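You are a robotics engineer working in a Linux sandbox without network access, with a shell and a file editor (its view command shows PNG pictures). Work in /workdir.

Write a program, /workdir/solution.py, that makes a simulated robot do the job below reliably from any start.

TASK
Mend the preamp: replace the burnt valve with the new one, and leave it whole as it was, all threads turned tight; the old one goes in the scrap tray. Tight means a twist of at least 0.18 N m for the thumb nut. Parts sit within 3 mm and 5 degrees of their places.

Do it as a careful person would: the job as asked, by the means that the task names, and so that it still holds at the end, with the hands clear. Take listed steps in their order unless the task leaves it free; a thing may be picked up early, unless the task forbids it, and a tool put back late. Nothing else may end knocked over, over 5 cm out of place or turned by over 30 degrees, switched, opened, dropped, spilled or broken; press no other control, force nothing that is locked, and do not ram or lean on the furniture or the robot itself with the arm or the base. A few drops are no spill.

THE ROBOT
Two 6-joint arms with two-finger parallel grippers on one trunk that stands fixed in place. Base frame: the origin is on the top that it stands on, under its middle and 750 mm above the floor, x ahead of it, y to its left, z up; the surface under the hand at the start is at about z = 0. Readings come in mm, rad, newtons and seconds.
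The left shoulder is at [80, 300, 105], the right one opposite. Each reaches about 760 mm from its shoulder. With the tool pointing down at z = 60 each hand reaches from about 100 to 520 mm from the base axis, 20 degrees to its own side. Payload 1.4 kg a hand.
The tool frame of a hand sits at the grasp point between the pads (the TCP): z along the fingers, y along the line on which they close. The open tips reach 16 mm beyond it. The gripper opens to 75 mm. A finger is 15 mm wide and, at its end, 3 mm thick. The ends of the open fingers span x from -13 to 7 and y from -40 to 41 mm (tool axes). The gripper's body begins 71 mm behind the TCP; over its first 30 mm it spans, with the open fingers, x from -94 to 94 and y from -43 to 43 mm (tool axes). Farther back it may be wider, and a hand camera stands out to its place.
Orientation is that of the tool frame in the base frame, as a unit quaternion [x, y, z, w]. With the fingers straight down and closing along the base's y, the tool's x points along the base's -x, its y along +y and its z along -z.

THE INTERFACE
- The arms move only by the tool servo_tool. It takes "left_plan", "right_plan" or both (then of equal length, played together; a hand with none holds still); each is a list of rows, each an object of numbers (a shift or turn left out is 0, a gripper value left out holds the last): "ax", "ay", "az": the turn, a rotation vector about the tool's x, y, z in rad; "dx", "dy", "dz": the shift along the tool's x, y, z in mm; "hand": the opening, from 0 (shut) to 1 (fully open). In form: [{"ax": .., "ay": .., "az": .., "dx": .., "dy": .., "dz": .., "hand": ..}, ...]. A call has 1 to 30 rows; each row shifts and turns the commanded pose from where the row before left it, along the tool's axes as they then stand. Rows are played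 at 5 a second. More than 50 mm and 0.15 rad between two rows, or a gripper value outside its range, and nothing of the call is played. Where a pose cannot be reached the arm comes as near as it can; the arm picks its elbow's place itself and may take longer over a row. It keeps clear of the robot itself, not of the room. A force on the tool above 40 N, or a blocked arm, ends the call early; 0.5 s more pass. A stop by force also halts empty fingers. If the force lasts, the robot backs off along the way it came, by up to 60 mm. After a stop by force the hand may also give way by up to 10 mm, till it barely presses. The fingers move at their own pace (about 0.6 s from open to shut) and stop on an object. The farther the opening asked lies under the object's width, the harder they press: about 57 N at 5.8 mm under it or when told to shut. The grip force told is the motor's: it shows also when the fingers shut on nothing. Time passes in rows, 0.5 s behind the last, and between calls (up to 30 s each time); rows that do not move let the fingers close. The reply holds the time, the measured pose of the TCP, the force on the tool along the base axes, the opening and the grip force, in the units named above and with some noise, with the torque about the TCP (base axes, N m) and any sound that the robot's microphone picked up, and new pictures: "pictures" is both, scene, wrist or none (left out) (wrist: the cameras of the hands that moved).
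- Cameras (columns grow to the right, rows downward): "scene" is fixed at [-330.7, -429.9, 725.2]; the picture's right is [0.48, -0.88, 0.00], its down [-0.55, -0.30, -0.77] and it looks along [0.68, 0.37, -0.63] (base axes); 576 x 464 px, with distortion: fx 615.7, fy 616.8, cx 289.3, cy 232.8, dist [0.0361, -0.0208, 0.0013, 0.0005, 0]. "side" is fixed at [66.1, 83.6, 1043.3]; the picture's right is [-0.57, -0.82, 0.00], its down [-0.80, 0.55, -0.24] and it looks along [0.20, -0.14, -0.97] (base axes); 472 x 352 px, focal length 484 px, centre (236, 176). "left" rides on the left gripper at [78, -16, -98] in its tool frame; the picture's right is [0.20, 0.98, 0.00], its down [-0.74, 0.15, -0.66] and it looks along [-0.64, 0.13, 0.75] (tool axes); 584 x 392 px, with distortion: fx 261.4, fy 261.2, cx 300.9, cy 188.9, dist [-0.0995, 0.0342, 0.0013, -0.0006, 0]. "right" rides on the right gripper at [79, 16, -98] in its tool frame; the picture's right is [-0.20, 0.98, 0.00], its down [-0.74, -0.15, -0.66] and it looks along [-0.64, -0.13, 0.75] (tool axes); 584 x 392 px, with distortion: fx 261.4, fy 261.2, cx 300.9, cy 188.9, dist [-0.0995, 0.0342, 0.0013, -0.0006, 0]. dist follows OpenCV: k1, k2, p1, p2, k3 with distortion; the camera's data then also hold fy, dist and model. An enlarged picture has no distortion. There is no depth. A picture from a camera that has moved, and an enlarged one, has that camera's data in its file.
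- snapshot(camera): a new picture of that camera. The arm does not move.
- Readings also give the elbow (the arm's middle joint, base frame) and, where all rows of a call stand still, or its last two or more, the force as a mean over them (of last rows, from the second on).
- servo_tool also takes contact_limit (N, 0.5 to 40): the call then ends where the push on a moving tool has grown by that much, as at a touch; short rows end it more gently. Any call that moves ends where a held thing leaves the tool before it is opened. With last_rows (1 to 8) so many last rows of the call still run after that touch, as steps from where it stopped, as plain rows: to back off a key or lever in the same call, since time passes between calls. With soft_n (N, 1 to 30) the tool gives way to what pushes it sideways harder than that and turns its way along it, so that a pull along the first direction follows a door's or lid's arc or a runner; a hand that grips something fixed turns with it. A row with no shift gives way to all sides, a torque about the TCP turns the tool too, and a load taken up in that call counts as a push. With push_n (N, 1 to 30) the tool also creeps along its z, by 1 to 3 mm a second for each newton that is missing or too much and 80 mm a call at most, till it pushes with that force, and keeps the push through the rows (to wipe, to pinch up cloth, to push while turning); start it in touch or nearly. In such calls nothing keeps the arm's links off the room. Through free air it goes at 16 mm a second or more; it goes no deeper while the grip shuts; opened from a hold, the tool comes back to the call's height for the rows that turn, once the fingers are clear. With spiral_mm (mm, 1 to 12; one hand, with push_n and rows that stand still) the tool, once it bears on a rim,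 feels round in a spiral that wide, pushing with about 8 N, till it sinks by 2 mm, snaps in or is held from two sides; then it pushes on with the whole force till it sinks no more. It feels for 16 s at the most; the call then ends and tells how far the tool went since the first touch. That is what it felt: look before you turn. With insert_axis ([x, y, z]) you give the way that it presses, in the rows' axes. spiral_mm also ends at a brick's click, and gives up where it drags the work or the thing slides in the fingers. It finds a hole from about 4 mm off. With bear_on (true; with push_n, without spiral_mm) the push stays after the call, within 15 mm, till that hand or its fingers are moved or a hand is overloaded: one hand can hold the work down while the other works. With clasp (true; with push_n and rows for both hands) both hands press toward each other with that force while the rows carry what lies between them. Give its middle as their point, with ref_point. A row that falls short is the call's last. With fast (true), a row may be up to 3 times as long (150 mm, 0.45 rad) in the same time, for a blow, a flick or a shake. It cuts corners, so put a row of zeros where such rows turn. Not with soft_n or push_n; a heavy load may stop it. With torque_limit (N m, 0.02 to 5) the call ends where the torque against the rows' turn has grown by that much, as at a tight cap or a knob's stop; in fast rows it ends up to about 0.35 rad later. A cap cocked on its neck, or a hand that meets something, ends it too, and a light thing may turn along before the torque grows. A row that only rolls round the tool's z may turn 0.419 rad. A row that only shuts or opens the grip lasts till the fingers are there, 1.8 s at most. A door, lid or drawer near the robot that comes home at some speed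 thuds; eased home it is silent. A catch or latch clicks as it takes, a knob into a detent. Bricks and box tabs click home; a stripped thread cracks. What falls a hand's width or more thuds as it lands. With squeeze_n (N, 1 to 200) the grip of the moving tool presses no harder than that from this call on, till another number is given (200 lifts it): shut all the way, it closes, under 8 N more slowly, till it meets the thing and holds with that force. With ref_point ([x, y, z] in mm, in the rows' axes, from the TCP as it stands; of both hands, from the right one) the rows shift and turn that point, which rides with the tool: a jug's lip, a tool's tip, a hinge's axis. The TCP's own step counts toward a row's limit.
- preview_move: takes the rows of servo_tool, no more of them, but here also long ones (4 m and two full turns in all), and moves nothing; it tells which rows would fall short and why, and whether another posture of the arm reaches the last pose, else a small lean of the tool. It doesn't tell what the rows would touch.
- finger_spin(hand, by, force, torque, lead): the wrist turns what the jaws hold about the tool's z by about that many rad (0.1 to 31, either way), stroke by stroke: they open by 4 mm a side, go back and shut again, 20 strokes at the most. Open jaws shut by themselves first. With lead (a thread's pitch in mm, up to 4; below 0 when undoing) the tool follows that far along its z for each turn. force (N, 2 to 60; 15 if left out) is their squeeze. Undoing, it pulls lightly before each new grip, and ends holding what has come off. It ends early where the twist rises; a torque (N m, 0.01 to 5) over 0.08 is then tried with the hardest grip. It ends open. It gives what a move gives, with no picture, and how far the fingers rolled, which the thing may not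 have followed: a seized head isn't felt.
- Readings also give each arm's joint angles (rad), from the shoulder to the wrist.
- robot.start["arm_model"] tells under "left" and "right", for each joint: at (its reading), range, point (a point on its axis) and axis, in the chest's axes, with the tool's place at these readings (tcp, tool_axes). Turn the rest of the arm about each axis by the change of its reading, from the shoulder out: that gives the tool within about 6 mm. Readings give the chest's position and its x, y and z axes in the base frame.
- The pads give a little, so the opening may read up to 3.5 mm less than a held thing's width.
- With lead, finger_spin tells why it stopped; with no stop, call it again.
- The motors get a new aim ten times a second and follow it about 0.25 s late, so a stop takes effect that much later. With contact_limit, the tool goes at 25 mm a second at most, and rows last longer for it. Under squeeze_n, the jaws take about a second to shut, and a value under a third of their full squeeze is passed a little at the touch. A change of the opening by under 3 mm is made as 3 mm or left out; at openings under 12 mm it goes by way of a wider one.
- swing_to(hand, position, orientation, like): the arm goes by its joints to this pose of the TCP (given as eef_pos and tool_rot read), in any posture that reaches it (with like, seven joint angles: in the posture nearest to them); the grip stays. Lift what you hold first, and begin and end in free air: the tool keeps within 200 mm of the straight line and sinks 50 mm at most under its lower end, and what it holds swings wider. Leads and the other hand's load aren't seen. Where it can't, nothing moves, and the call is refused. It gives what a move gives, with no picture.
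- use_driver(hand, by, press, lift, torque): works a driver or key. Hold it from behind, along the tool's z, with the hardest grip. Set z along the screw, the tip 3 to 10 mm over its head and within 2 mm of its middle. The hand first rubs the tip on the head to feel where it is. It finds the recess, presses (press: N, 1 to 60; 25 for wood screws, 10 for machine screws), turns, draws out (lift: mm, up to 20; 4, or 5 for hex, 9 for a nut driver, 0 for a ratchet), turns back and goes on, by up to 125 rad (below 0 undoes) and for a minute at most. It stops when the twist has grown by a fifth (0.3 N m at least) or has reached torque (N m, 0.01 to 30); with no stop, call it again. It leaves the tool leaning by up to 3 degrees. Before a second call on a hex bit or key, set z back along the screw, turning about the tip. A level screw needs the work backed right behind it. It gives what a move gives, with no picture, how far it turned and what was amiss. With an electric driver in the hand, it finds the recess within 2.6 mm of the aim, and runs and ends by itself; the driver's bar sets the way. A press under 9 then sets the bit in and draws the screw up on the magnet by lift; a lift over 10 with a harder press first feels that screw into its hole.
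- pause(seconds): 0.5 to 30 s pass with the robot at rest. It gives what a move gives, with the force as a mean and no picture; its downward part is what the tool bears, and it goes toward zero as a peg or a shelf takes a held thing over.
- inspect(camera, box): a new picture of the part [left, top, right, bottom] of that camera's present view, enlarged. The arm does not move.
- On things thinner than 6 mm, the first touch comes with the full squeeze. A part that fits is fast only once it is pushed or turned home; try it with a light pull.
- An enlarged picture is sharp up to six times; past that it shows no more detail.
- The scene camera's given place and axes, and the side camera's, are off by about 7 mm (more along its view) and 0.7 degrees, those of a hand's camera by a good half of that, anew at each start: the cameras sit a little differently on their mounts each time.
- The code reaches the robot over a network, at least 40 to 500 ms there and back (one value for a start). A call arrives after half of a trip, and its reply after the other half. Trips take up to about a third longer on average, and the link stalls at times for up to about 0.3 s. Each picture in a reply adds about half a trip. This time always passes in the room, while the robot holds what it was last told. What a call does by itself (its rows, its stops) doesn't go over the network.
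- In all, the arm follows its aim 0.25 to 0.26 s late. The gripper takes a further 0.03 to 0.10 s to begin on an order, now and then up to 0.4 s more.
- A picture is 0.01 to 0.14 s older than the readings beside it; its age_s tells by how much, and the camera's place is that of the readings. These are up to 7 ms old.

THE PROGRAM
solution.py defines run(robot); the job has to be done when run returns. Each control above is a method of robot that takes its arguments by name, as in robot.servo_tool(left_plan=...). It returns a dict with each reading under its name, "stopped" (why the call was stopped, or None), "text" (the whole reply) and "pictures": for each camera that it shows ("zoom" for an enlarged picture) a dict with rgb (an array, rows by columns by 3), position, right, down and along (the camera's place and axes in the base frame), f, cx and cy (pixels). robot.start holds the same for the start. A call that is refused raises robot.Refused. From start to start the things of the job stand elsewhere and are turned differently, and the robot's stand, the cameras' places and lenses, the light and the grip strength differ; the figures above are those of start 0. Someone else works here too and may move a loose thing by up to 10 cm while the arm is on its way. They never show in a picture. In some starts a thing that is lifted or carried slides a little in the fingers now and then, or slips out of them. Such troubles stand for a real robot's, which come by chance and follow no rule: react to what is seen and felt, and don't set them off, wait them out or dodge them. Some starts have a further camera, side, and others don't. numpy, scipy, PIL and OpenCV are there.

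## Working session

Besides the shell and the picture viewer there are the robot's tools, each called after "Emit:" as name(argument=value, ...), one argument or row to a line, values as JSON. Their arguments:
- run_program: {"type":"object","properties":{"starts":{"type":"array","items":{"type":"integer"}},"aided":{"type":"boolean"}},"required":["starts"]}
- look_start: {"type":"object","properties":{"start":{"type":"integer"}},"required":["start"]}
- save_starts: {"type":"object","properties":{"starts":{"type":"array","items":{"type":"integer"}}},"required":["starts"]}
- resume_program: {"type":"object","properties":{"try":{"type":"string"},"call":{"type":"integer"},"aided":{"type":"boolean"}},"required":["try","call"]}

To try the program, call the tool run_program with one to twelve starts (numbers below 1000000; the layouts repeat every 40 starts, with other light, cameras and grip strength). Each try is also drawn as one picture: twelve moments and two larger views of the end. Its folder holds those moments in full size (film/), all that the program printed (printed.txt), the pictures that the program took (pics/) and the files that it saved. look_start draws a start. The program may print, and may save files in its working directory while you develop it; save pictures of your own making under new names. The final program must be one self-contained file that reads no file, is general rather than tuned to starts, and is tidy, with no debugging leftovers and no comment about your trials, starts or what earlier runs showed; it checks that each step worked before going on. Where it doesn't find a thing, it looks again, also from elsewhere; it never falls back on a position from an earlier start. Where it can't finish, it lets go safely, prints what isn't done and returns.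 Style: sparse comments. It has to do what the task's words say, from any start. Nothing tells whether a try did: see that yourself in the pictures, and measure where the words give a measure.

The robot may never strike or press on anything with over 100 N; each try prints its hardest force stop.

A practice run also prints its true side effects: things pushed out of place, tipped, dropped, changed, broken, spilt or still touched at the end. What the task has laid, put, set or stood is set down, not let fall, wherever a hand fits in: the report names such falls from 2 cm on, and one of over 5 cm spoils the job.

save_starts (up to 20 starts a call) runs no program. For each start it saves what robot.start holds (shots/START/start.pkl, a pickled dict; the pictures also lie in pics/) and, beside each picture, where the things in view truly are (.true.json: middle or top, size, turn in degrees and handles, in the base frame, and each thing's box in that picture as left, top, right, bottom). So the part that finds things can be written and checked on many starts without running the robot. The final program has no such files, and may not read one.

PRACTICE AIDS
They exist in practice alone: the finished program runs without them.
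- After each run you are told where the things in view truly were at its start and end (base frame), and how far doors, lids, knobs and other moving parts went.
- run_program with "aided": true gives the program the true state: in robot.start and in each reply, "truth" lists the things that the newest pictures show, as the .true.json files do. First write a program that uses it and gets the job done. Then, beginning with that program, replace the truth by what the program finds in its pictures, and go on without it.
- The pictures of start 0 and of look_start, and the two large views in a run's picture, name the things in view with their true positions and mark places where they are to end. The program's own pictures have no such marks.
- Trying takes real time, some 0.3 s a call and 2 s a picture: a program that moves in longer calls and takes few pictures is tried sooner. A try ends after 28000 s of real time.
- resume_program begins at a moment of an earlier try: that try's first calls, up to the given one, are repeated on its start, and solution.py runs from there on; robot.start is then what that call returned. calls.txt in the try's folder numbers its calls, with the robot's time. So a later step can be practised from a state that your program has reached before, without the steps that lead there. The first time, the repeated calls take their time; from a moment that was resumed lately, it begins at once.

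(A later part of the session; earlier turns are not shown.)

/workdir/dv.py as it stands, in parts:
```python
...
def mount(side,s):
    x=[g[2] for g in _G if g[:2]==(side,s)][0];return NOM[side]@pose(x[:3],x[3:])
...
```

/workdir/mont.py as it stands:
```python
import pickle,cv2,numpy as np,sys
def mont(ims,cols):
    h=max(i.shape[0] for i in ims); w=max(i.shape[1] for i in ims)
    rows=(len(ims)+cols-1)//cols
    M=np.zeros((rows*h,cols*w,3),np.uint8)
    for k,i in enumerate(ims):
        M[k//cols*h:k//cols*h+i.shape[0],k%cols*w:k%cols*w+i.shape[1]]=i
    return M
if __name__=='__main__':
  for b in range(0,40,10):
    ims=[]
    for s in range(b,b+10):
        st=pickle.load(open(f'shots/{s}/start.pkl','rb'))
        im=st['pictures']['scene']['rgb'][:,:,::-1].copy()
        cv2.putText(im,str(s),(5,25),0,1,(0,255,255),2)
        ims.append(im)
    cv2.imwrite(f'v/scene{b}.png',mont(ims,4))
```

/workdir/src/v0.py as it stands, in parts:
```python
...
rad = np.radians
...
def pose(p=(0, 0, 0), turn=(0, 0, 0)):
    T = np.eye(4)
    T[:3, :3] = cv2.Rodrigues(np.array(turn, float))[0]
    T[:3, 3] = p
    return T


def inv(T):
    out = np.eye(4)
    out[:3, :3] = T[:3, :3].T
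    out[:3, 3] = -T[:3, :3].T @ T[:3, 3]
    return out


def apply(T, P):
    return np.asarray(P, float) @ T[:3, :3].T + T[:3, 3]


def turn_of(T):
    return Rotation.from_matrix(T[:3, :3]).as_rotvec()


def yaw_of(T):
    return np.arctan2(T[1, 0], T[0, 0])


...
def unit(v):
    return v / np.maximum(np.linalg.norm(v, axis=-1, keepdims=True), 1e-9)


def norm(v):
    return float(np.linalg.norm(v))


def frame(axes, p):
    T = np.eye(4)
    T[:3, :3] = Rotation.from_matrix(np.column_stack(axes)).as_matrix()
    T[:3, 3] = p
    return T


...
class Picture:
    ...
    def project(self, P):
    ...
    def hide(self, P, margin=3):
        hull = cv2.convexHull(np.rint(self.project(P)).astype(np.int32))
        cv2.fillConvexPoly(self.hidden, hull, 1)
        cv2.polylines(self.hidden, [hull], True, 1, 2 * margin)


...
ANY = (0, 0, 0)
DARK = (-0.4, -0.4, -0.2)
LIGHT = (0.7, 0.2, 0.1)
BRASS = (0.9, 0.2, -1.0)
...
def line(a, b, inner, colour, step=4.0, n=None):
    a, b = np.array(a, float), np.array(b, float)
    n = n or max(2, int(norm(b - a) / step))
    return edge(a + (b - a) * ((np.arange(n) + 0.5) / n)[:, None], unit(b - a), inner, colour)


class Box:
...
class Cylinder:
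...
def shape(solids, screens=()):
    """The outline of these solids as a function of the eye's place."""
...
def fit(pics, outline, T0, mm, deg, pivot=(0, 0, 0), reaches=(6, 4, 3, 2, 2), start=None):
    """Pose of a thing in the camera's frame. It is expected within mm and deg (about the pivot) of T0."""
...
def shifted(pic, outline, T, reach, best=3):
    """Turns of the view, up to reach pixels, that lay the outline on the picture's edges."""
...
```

View /workdir/v/a.png

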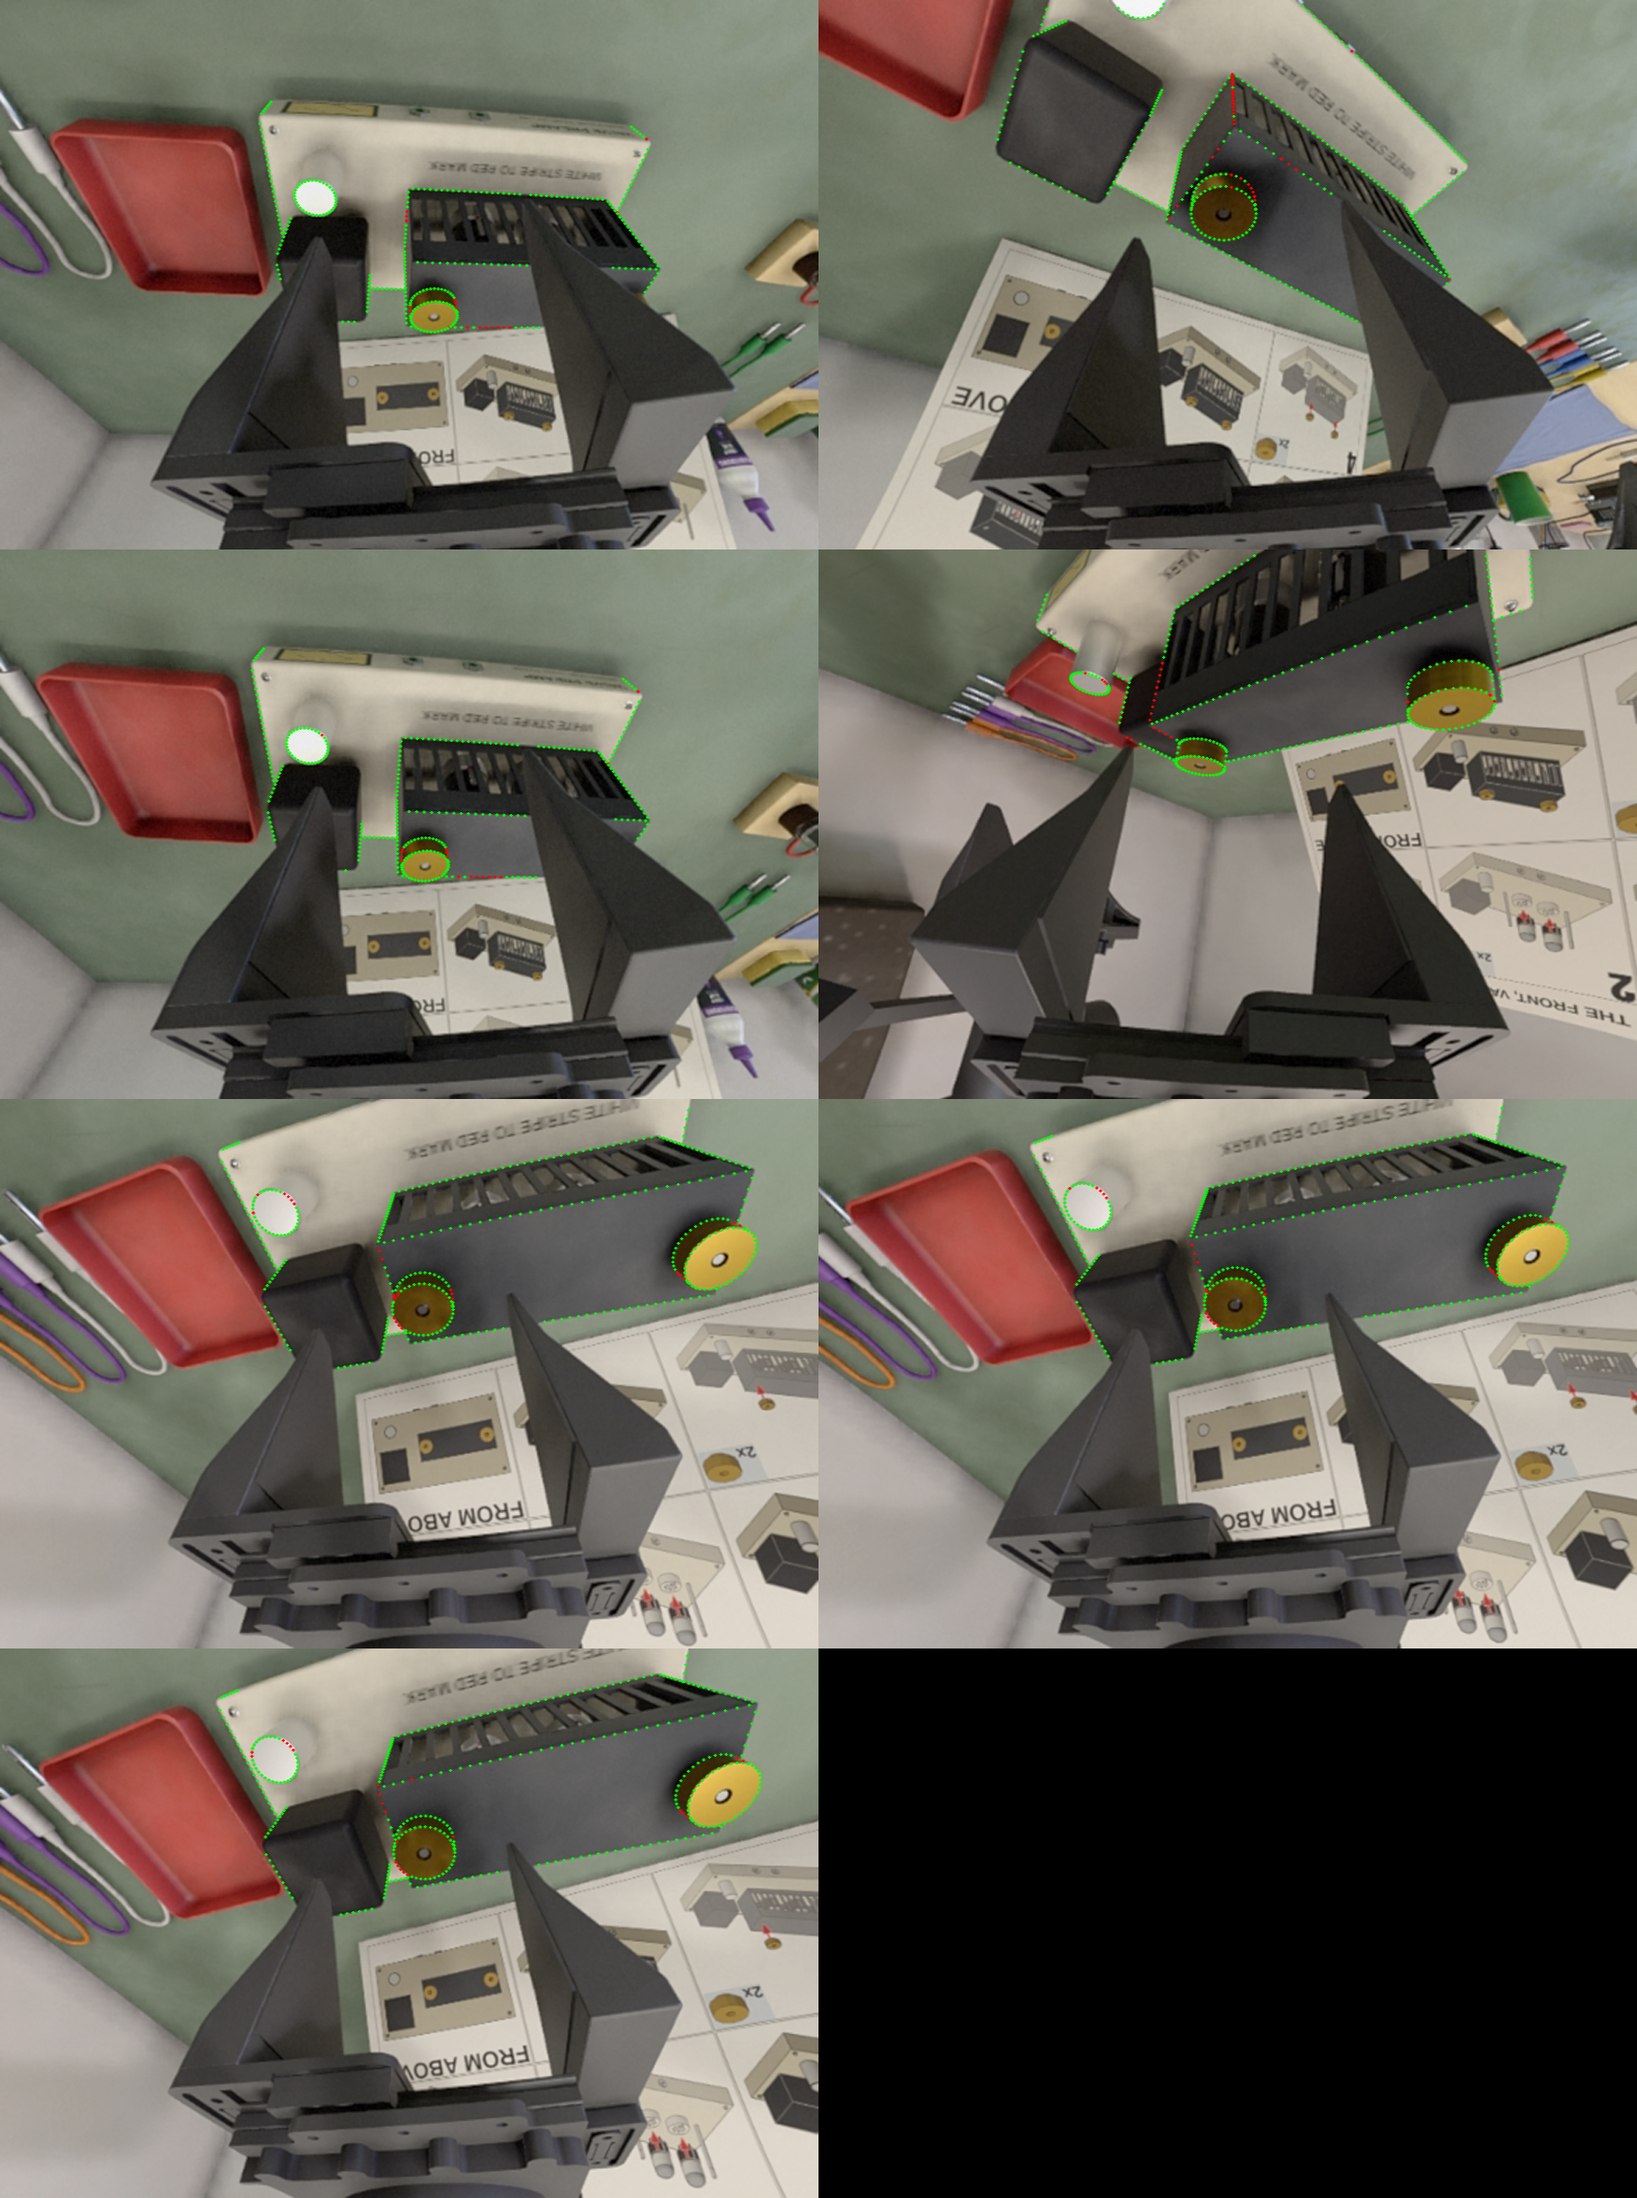

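```bash
cd /workdir; cat > src/a0.py <<'E'


# ---------------------------------------------------------------- the arms

# A finger's outline in the tool frame, with the jaws shut; the left hand is the mirror image.
FINGERS = np.array([
    [[5.6, -23.7, -69.9], [7.0, -22.2, -49.8], [7.3, -6.7, -13.2], [7.2, -2.1, 13.0],
     [6.5, 0.1, 14.7], [-5.9, 0.5, 13.1], [-45.0, -1.5, -30.4]],
    [[6.3, 25.7, -62.1], [6.6, 25.5, -54.9], [6.6, 7.9, -12.9], [6.4, 3.2, 13.6],
     [6.0, 0.6, 16.5], [-8.6, 0.0, 10.3], [-45.0, 2.2, -30.3]]])
RAILS = np.array([[[6.6, -11.5, -64.6], [6.6, -5.5, -64.6]], [[-0.7, 6.0, -71.2], [-0.5, 24.0, -71.3]]])
MOUNTS = {'right': pose([78.6, 16.3, -98.3], rad([-29.51, -36.24, 96.81])),
          'left': pose([78.6, -16.3, -98.7], rad([-34.34, -27.98, 74.72]))}
OPEN = 75.0
TIP = 15.0
STICTION = rad([0.4, 0.8, 0.8, 0.5, 0.5, 0.6])
LAG = rad([0.28, 0.6, 0.62, 0.4, 0.38, 0.45])
SHAKE = (1.5, -1.35, 1.2, -1.05, 0.95, -0.85, 0.75, -0.65, 0.55, -0.45, 0.3, 0)


class Trouble(Exception):
    pass


def hand_pose(p, yaw, lean=0.0, toward=None):
    """Fingers down at p, the camera looking along yaw; the fingers lean toward that bearing."""
    toward = yaw if toward is None else toward
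    return pose(p, lean * np.array([np.sin(toward), -np.cos(toward), 0])) @ pose(turn=Z * yaw) @ pose(turn=Y * np.pi)


def blend(A, B, share):
    out = A @ pose(turn=turn_of(inv(A) @ B) * share)
    out[:3, 3] = A[:3, 3] + (B[:3, 3] - A[:3, 3]) * share
    return out


class Arm:
    def __init__(self, robot, side, readings):
        self.robot, self.side, self.readings = robot, side, readings
        model, chest = robot.start['arm_model'][side], np.array(robot.start['chest position'])
        self.used = [i for i, axis in enumerate(model['axis']) if norm(axis) > 0.5]
        self.zero = np.array(model['at'])[self.used]
        self.low, self.high = (np.array(model['range'])[self.used] + rad([1.2, -1.2])).T
        self.points = np.array(model['point'])[self.used] + chest
        self.axes = unit(np.array(model['axis'])[self.used])
        self.home = frame(model['tool_axes'], np.array(model['tcp']) + chest)
        self.mirror = np.array([1, 1 if side == 'right' else -1, 1])
        self.mount = MOUNTS[side]
        self.offset = np.zeros(6)
        self.aim = self.q

    def read(self, name):
        return np.array(self.readings[f'{self.side}_{name}'])

    q = property(lambda self: self.read('joint angles')[self.used])
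    width = property(lambda self: float(self.read('width')))
    tool = property(lambda self: self.forward(self.q + self.offset))
    camera = property(lambda self: self.tool @ self.mount)

    def chain(self, q):
        T, points, axes = np.eye(4), [], []
        for point, axis, angle in zip(self.points, self.axes, q - self.zero):
            points.append(apply(T, point))
            axes.append(T[:3, :3] @ axis)
            T = T @ pose(point, axis * angle) @ pose(-point)
        return T @ self.home, np.array(points), np.array(axes)

    def forward(self, q):
        return self.chain(q)[0]

    def solve(self, T, near=None, point=(0, 0, 0)):
        """Motor angles for the true pose T. At a joint's end the point keeps its place and the tool leans."""
        q = np.clip(self.aim if near is None else near, self.low, self.high)
        for _ in range(40):
            now, points, axes = self.chain(q + self.offset)
            p = apply(now, point)
            miss = np.r_[apply(T, point) - p, 25 * turn_of(T @ inv(now))]
            J = np.vstack([np.cross(axes, p - points).T, 25 * axes.T])
            free = np.ones(6, bool)
            for _ in range(3):
                step = np.linalg.solve((J * free).T @ (J * free) + 2 * np.eye(6), (J * free).T @ miss)
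                free &= ~(((q <= self.low) & (step < 0)) | ((q >= self.high) & (step > 0)))
            before, q = q, np.clip(q + step * min(1, 0.35 / (np.abs(step).max() + 1e-12)), self.low, self.high)
            if np.abs(q - before).max() < 2e-5:
                break
        return q

    def shortfall(self, T):
        """How far the arm stays from T: degrees of lean, and as many again for each mm."""
        off = inv(T) @ self.forward(self.solve(T, self.zero) + self.offset)
        return np.degrees(norm(turn_of(off))) + norm(off[:3, 3])

    def call(self, name, **options):
        reply = getattr(self.robot, name)(**options)
        self.readings.update({k: v for k, v in reply.items() if k.startswith(('left_', 'right_'))})
        return reply

    def play(self, aims, opening=None, **options):
        """Lead the motors' aim through these joint angles; returns the last reply."""
        rows, T = [], self.forward(self.aim)
        for q in aims:
            goal = self.forward(q)
            whole = inv(T) @ goal
            n = int(max(norm(whole[:3, 3]) / 45, norm(turn_of(whole)) / 0.14)) + 1
            for k in range(n):
                step = inv(T) @ blend(T, goal, 1 / (n - k))
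                rows.append(dict(zip(('dx', 'dy', 'dz', 'ax', 'ay', 'az'),
                                     np.r_[step[:3, 3], turn_of(step)].tolist())))
                T = T @ step
        if opening is not None:
            rows[0]['hand'] = float(np.clip(opening / OPEN, 0, 1))
        self.aim = aims[-1]
        for k in range(0, len(rows), 30):
            reply = self.call('servo_tool', **{f'{self.side}_plan': rows[k:k + 30]}, **options)
            reply['short'] = 'out of reach' in reply['text']
            if reply['stopped'] or reply['short']:
                self.aim = self.q
                break
        if {'push_n', 'soft_n'} & set(options):
            self.aim = self.q
        return reply

    def route(self, poses, step=25.0, point=(0, 0, 0)):
        """Joint angles along straight lines through these true poses."""
        q, T, out = self.q, self.tool, []
        for goal in poses:
            whole = inv(T) @ goal
            n = int(max(norm(whole[:3, 3]) / step, norm(turn_of(whole)) / min(0.13, step / 100))) + 1
            for k in range(1, n + 1):
                q = self.solve(blend(T, goal, k / n), q, point)
                out.append(q)
            T = goal
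        return out

    def led(self, path):
        """The aims that make the motors follow this path despite their friction."""
        out, before, lead = [], self.q, np.clip((self.aim - self.q) / LAG, -1, 1)
        for q in path:
            lead = np.clip(lead + (q - before) / rad(0.1), -1, 1)
            out.append(np.clip(q + lead * LAG, self.low - rad(0.9), self.high + rad(0.9)))
            before = q
        return out

    def move(self, *poses, step=25.0, point=(0, 0, 0), **options):
        return self.play(self.led(self.route(poses, step, point)), **options)

    def settle(self, T, within=0.8, tries=4, point=(0, 0, 0)):
        """Shake the joints down on to T; returns the distance that is left."""
        goal = self.solve(T, point=point)
        for k in range(tries):
            scale = 1.0 if k == 0 else 0.9
            self.play([np.clip(goal + STICTION * a * scale * (1, 1, -1, 1, 1, 1), self.low - rad(0.9),
                               self.high + rad(0.9)) for a in SHAKE])
            miss = norm(apply(self.tool, point) - apply(self.forward(goal + self.offset), point))
            if miss < within:
                break
            self.aim = self.aim + (0.9 if miss > 2 else 0.5) * (self.q - goal)
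        return miss

    def grip(self, opening, squeeze=None):
        options = {} if squeeze is None else {'squeeze_n': squeeze}
        return self.play([self.aim] * 4, opening, **options)

    def fingers(self):
        return (FINGERS + np.array([-1, 1])[:, None, None] * Y * self.width / 2) * self.mirror

    def picture(self, box=None, mask=True):
        if box is None:
            reply = self.robot.snapshot(camera=self.side)
        else:
            reply = self.robot.inspect(camera=self.side, box=[int(v) for v in box])
        pic = Picture(next(iter(reply['pictures'].values())))
        if mask:
            seen = inv(self.mount)
            for finger in self.fingers():
                inner = finger[4, 1]
                pic.hide(apply(seen, np.vstack([finger[2:], [7, inner, -13]])))
                pic.hide(apply(seen, np.vstack([finger[[0, 1, 2, 6]], [[7, inner, -13], [7, inner, -70],
                                                [-45, inner, -70], [6, finger[0, 1], -72]]])))
            pic.hide(apply(seen, np.array([[7, -62, -64], [7, 40, -64], [0, 62, -70], [25, 62, -100],
                                           [25, -62, -100]]) * self.mirror))
        return pic

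    def find_camera(self):
        """Measure how the camera sits on its mount from the outline of the open fingers."""
        parts = [line(a, b, a - 20 * Z, DARK, 1.2) for a, b in RAILS * self.mirror]
        for finger in self.fingers():
            parts += [line(a, b, finger.mean(0), DARK, 2.2) for a, b in zip(finger, finger[1:])]
        rows = np.vstack(parts)
        pic, stated = self.picture(mask=False), inv(MOUNTS[self.side])
        starts = []
        for depth in (-7, 0, 7):
            for T in shifted(pic, lambda eye: rows, pose(Z * depth) @ stated, 20, 2):
                starts.append(pose(apply(T, (0, 0, -25)) - apply(stated, (0, 0, -25))) @ stated)
        best = max((fit([pic], lambda eye: rows, stated, 12, 0.8, MOUNTS[self.side][:3, 3],
                        (10, 8, 6, 4, 3, 2, 2), T) for T in starts), key=lambda f: f.count)
        self.mount = inv(best.T)
        return best.share

    def level(self, seen, height=0.0):
        """Correct the joints' offsets by a thing that stands upright; returns where it stands."""
        loose = np.array([1.0, 1.0, 1.0, 2.0, 1.5, 1.0])
        for _ in range(3):
            T, points, axes = self.chain(self.q + self.offset)
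            thing = T @ self.mount @ seen
            miss = np.r_[np.cross(thing[:3, 2], Z)[:2], height - thing[2, 3]]
            J = np.vstack([axes[:, :2].T, np.cross(axes, thing[:3, 3] - points)[:, 2]]) * loose
            self.offset = self.offset + loose * (np.linalg.pinv(J) @ miss)
        return self.camera @ seen
E
cat > src/dbg.py <<'E'


# ---- development only
import pickle
np.set_printoptions(precision=2,suppress=True,linewidth=220)
LOG=[]
def log(*a):
    with open('log.txt','a') as f: print(*a,file=f)
def dump(): pickle.dump(LOG,open('log.pkl','wb'))
_call=Arm.call
NCALL=[0]
def _dcall(self,name,**kw):
    r=_call(self,name,**kw);NCALL[0]+=1
    if 'truth' in r: self.readings['truth']=r['truth']
    extra=[l for l in r['text'].split('\n') if not l.startswith(('left_','right_','t:','chest','left joints','right joints'))]
    o={k:(len(v) if k.endswith('plan') else v) for k,v in kw.items()}
    if self.side+'_width' in r: log(' ',NCALL[0],name[:6],o,'t',r['t'],'tool',self.tool[:3,3],'F',self.read('contact_force'),'T',self.read('ft_torque'),'w',self.width,self.read('finger_force'),r['stopped'] or '',extra or '')
    return r
Arm.call=_dcall
_pic=Arm.picture
TAG=['']
def _dpic(self,box=None,mask=True):
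    p=_pic(self,box,mask);NCALL[0]+=1
    d={k:v for k,v in p.__dict__.items()};d['rgb']=p.rgb.astype(np.uint8)
    LOG.append(dict(tag=TAG[0],pic=d,side=self.side,q=self.q,offset=self.offset.copy(),mount=self.mount,tool=self.tool,width=self.width,call=NCALL[0],truth=self.readings.get('truth')))
    p.entry=LOG[-1]
    return p
Arm.picture=_dpic
def zoom_box(arm,P,half,base):
    uv=base.project(apply(inv(arm.camera),P));c=np.clip(uv,(half*1.49,half),base.size-(half*1.49,half))
    return np.r_[c-(half*1.49,half),c+(half*1.49,half)]
def tru(arm,names=('thumb nut','valve cage','valve','burnt valve','preamp','valve holder','scrap tray')):
    r=arm.robot.snapshot(camera='side');NCALL[0]+=1
    log('  TRUTH',[(t['name'],t['centre'],t['yaw'],t['tilt']) for t in r.get('truth',[]) if t['name'] in names])
E
cat > src/e1.py <<'E'

BODY=[Box((-130,-75,2),(130,75,36),LIGHT,2.7,creases=False,foot=False),Box((62.4,-4.7,30),(120,59.9,87.8),DARK,6,creases=False,foot=False),Cylinder(91,-42.2,12,36,76.5,ANY,foot=False,sides=False)]
CAGE=Box((-114.9,-27.8,35.9),(34.9,27.8,114),DARK)
NUTS=[Cylinder(x,0,13.2,119.2,129.1,BRASS) for x in (-101,21)]
def fix(arm,W,solids,wide=False,screens=()):
    pic=arm.picture();out=shape(solids,screens);T0=inv(arm.camera)@W
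    f=max((fit([pic],out,T0,10,4,pivot=inv(T0)[:3,3],reaches=(8,6,4,3,2,2),start=T) for T in shifted(pic,out,T0,40 if wide else 12,4 if wide else 2)),key=lambda f:f.count)
    W2=arm.level(f.T);pic.entry['T']=f.T
    log('fix',arm.side,TAG[0],'%.2f'%f.share,f.count,'W',W2[:3,3],np.degrees(yaw_of(W2)),'tool in W',(inv(W2)@arm.tool)[:3,3],'z',np.degrees((inv(W2)@arm.tool)[:2,2]),'off',np.degrees(arm.offset))
    return W2,pic
def run(robot):
  try:
    rd=dict(robot.start);R=Arm(robot,'right',rd);L=Arm(robot,'left',rd)
    t=[t for t in robot.start['truth'] if t['name']=='preamp'][0];W=pose(t['centre'][:2]+[0],Z*rad(t['yaw']))
    log(R.find_camera(),L.find_camera(),R.mount[:3,3],L.mount[:3,3])
    R.move(pose(Z*30)@R.tool,hand_pose((260,-300,165),0),hand_pose((200,-200,168),rad(20)))
    ALL=BODY+[CAGE]+NUTS
    W,_=fix(R,W,ALL,True)
    L.move(pose(Z*30)@L.tool,hand_pose((250,200,165),rad(-40)),hand_pose((200,30,90),rad(-70),rad(35)))
    WL,lp=fix(L,W,ALL,True)
    def watch(tag,P=(21,0,125),half=35):
        TAG[0]=tag;L.picture(zoom_box(L,apply(WL,P),half,lp))
    watch('before')
    R.move(W@hand_pose((21,0,155),rad(90)),opening=42)
    W,_=fix(R,W,ALL)
    log('settle',R.settle(W@hand_pose((21,0,150),rad(90))))
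    W,_=fix(R,W,ALL)
    R.move(W@hand_pose((21,0,133),rad(90)),step=4)
    W,_=fix(R,W,ALL)
    log('settle',R.settle(W@hand_pose((21,0,133),rad(90))))
    W,_=fix(R,W,ALL)
    watch('at')
    for k in range(6):
        r=R.call('finger_spin',hand='right',by=-6.28,force=30,lead=-1.0,torque=0.6);R.aim=R.q
        log('roll',np.degrees(R.q));tru(R,('thumb nut','preamp'));watch('spin%d'%k)
        if R.read('finger_force')>5:break
    TAG[0]='held';R.picture()
    R.move(pose(Z*15)@R.tool,step=4);watch('up');R.picture();R.picture((220,110,380,217))
  finally: dump()
E
cat > viewlog.py <<'E'
import sys,pickle,glob
from mont import *
L=pickle.load(open(glob.glob(f'runs/{sys.argv[1]}*/log.pkl')[0],'rb'))
sel=sys.argv[3:] 
ims=[]
for i,e in enumerate(L):
    if sel and e['tag'] not in sel and str(i) not in sel and str(i-len(L)) not in sel: continue
    im=((e['pic']['rgb'][:,:,::-1]/255)**0.75*255).astype(np.uint8).copy(); cv2.putText(im,f"{i} {e['tag']}",(5,20),0,.7,(0,255,255),2); ims.append(im)
cv2.imwrite('v/a.png',mont(ims,int(sys.argv[2])))
print(len(L),len(ims))
E
cat src/v0.py src/a0.py src/dbg.py src/e1.py > solution.py
```

```text
(no output)
```

Emit:
run_program(
  starts=[8],
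  aided=true,
)

```text
start 8: the program ran to its end; ended at 406 s after 40 calls; force stops 0; side effects: none; picture: runs/007_start8/film.png
truly, at the start (base frame, mm): preamp middle [275.0, -154.0, 64.0], turned -88.0 degrees; valve cage middle [274.0, -114.0, 75.0], turned -88.0 degrees; valve middle [273.0, -88.0, 73.0], turned -88.0 degrees; valve middle [301.0, 227.0, 42.0], turned -95.0 degrees; thumb nut middle [272.0, -53.0, 121.0], turned -88.0 degrees; thumb nut middle [276.0, -175.0, 121.0], turned -88.0 degrees; burnt valve middle [274.0, -140.0, 73.0], turned -88.0 degrees; scrap tray inside top [300.0, -368.0, 4.0], turned -90.0 degrees; green plug middle [452.0, 309.0, 7.0], turned -90.0 degrees; red lead middle [334.0, 329.0, 4.0]; green plug middle [452.0, 349.0, 7.0], turned -90.0 degrees; valve holder middle [301.0, 227.0, 10.0], turned -95.0 degrees; blue lead middle [334.0, 389.0, 4.0]; scrap tray middle [300.0, -368.0, 15.0], turned -90.0 degrees; red plug middle [242.0, 309.0, 7.0], turned -90.0 degrees; red plug middle [242.0, 349.0, 7.0], turned -90.0 degrees
truly, at the end (base frame, mm): preamp middle [275.0, -154.0, 64.0], turned -88.0 degrees; valve cage middle [274.0, -114.0, 75.0], turned -88.0 degrees; valve middle [273.0, -88.0, 73.0], turned -88.0 degrees; valve middle [301.0, 227.0, 42.0], turned -95.0 degrees; thumb nut middle [272.0, -53.0, 121.0], turned -88.0 degrees; thumb nut middle [275.0, -175.0, 127.0], turned -130.0 degrees; burnt valve middle [274.0, -140.0, 73.0], turned -88.0 degrees; valve holder middle [301.0, 227.0, 10.0], turned -95.0 degrees; scrap tray middle [300.0, -368.0, 15.0], turned -90.0 degrees; leaflet middle [537.0, -45.0, 133.0], turned -80.0 degrees; red plug middle [242.0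, 309.0, 7.0], turned -90.0 degrees; white plug middle [242.0, -461.0, 7.0], turned -90.0 degrees; red plug middle [242.0, 349.0, 7.0], turned -90.0 degrees; red lead middle [334.0, 329.0, 4.0]; blue plug middle [242.0, 369.0, 7.0], turned -90.0 degrees; white plug middle [242.0, -501.0, 7.0], turned -90.0 degrees
```

```bash
cd /workdir; cat runs/007*/log.txt
```

```text
0.925 0.925 [ 78.31  16.13 -96.4 ] [ 77.38 -14.13 -95.58]
  3 servo_ {'right_plan': 13} t 3.8 tool [ 200.22 -200.65  167.05] F [ 0.2 -0.5 -0.4] T [0.02 0.   0.01] w 74.9 0.0  
fix right  0.96 295 W [ 281.4  -149.52   -0.  ] -86.41401397222431 tool in W [ 38.27 -79.55 166.83] z [-2.54  1.2 ] off [ 0.   -0.15 -0.07 -1.83 -1.56  0.  ]
  5 servo_ {'left_plan': 18} t 8.4 tool [199.02  30.32  89.71] F [1.4 0.6 1.6] T [0.03 0.   0.03] w 74.9 0.1  
fix left  0.82 232 W [ 268.47 -159.64   -0.  ] -90.80564756271 tool in W [-188.1   -73.55   88.77] z [30.92 10.98] off [ 0.    0.1   0.15 -0.22 -0.54  0.16]
  8 servo_ {'right_plan': 4} t 10.2 tool [ 281.75 -170.98  154.79] F [-2.5 -0.8 -1.1] T [0.03 0.   0.02] w 42.0 0.1  
fix right before 0.91 352 W [ 283.06 -151.4     0.  ] -86.64027444635244 tool in W [ 19.06  -1.43 154.18] z [ 0.13 -0.14] off [ 0.   -0.1  -0.02 -2.12 -1.55  0.  ]
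  10 servo_ {'right_plan': 12} t 13.4 tool [ 283.65 -172.3   149.23] F [-0.4  0.  -0.1] T [0.01 0.   0.02] w 42.0 0.1  
  11 servo_ {'right_plan': 12} t 16.4 tool [ 284.97 -172.32  150.07] F [-0.3 -0.1  0.6] T [ 0.   -0.03 -0.02] w 42.0 0.1  
settle 0.6843224547523545
fix right before 0.89 342 W [ 282.77 -151.31    0.  ] -86.41856317601723 tool in W [ 21.29   1.38 149.58] z [ 0.21 -0.01] off [ 0.   -0.05  0.02 -2.25 -1.43  0.  ]
  13 servo_ {'right_plan': 5} t 18.2 tool [ 283.05 -171.97  133.88] F [ 0.2 -0.4 -0.9] T [ 0.   -0.05  0.01] w 42.0 0.1  
fix right before 0.91 327 W [ 282.27 -150.76    0.  ] -86.32378246735487 tool in W [ 21.52  -0.73 134.11] z [-0.01 -0.19] off [ 0.   -0.08 -0.01 -2.17 -1.35  0.  ]
  15 servo_ {'right_plan': 12} t 21.4 tool [ 283.96 -171.44  133.16] F [-1.  -0.3  0.2] T [-0.01  0.02  0.03] w 42.0 0.0  
settle 0.47106755977158377
fix right before 0.90 320 W [ 282.55 -151.17   -0.  ] -86.4921722907299 tool in W [ 20.04   0.03 132.92] z [-0.03 -0.12] off [ 0.   -0.04  0.03 -2.19 -1.46  0.  ]
  18 finger {'hand': 'right', 'by': -6.28, 'force': 30, 'lead': -1.0, 'torque': 0.6} t 76.5 tool [ 283.95 -172.34  132.98] F [ 1.   0.1 -0.3] T [-0.02  0.01 -0.02] w 74.6 0.1  ['fingers rolled: -6.283', 'strokes: 4']
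roll [24.81  4.13 98.38 78.5  90.7  26.59]
  TRUTH [('preamp', [275.0, -154.0, 64.0], -88.0, 0), ('thumb nut', [272.0, -53.0, 121.0], -88.0, 0), ('thumb nut', [276.0, -175.0, 122.0], -94.0, 0)]
  21 finger {'hand': 'right', 'by': -6.28, 'force': 30, 'lead': -1.0, 'torque': 0.6} t 122.8 tool [ 284.63 -171.54  135.34] F [-0.2  0.4 -0.2] T [0.01 0.   0.01] w 61.2 0.0  ['fingers rolled: -6.283', 'strokes: 4']
roll [24.81  3.38 98.49 78.38 91.39 30.19]
  TRUTH [('preamp', [275.0, -154.0, 64.0], -88.0, 0), ('thumb nut', [272.0, -53.0, 121.0], -88.0, 0), ('thumb nut', [275.0, -175.0, 123.0], -99.0, 0)]
  24 finger {'hand': 'right', 'by': -6.28, 'force': 30, 'lead': -1.0, 'torque': 0.6} t 211.0 tool [ 288.11 -172.37  130.24] F [-0.3  0.4  0.6] T [ 0.03 -0.02 -0.01] w 74.6 0.2  ['fingers rolled: -6.213', 'strokes: 5']
roll [  37.87   -6.3   109.21   78.72   90.53 -106.8 ]
  TRUTH [('preamp', [275.0, -154.0, 64.0], -88.0, 0), ('thumb nut', [272.0, -53.0, 121.0], -88.0, 0), ('thumb nut', [276.0, -175.0, 124.0], -107.0, 0)]
  27 finger {'hand': 'right', 'by': -6.28, 'force': 30, 'lead': -1.0, 'torque': 0.6} t 274.9 tool [ 285.74 -170.64  130.57] F [ 0.6  0.3 -0.7] T [ 0.04 -0.02  0.  ] w 74.9 0.1  ['fingers rolled: -6.109', 'strokes: 3']
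roll [ 38.9   -5.79 108.69  77.29  90.53 -93.68]
  TRUTH [('preamp', [275.0, -154.0, 64.0], -88.0, 0), ('thumb nut', [272.0, -53.0, 121.0], -88.0, 0), ('thumb nut', [276.0, -175.0, 125.0], -124.0, 0)]
  30 finger {'hand': 'right', 'by': -6.28, 'force': 30, 'lead': -1.0, 'torque': 0.6} t 344.7 tool [ 289.58 -167.45  133.41] F [0.6 0.7 0.2] T [ 0.03 -0.02  0.02] w 74.9 0.0  ['fingers rolled: -6.283', 'strokes: 3']
roll [ 39.3   -6.7  109.09  74.89  91.1  -89.38]
  TRUTH [('preamp', [275.0, -154.0, 64.0], -88.0, 0), ('thumb nut', [272.0, -53.0, 121.0], -88.0, 0), ('thumb nut', [275.0, -175.0, 126.0], -127.0, 0)]
  33 finger {'hand': 'right', 'by': -6.28, 'force': 30, 'lead': -1.0, 'torque': 0.6} t 403.9 tool [ 285.81 -170.88  135.43] F [-1.   0.1 -0.1] T [ 0.04 -0.01 -0.01] w 74.9 0.1  ['fingers rolled: -6.283', 'strokes: 3']
roll [ 39.3   -7.51 109.32  75.29  91.21 -86.69]
  TRUTH [('preamp', [275.0, -154.0, 64.0], -88.0, 0), ('thumb nut', [272.0, -53.0, 121.0], -88.0, 0), ('thumb nut', [275.0, -175.0, 127.0], -130.0, 0)]
  37 servo_ {'right_plan': 4} t 405.7 tool [ 286.09 -169.99  149.47] F [-0.9 -1.1 -1.8] T [ 0.02 -0.03 -0.01] w 74.9 0.1  
```

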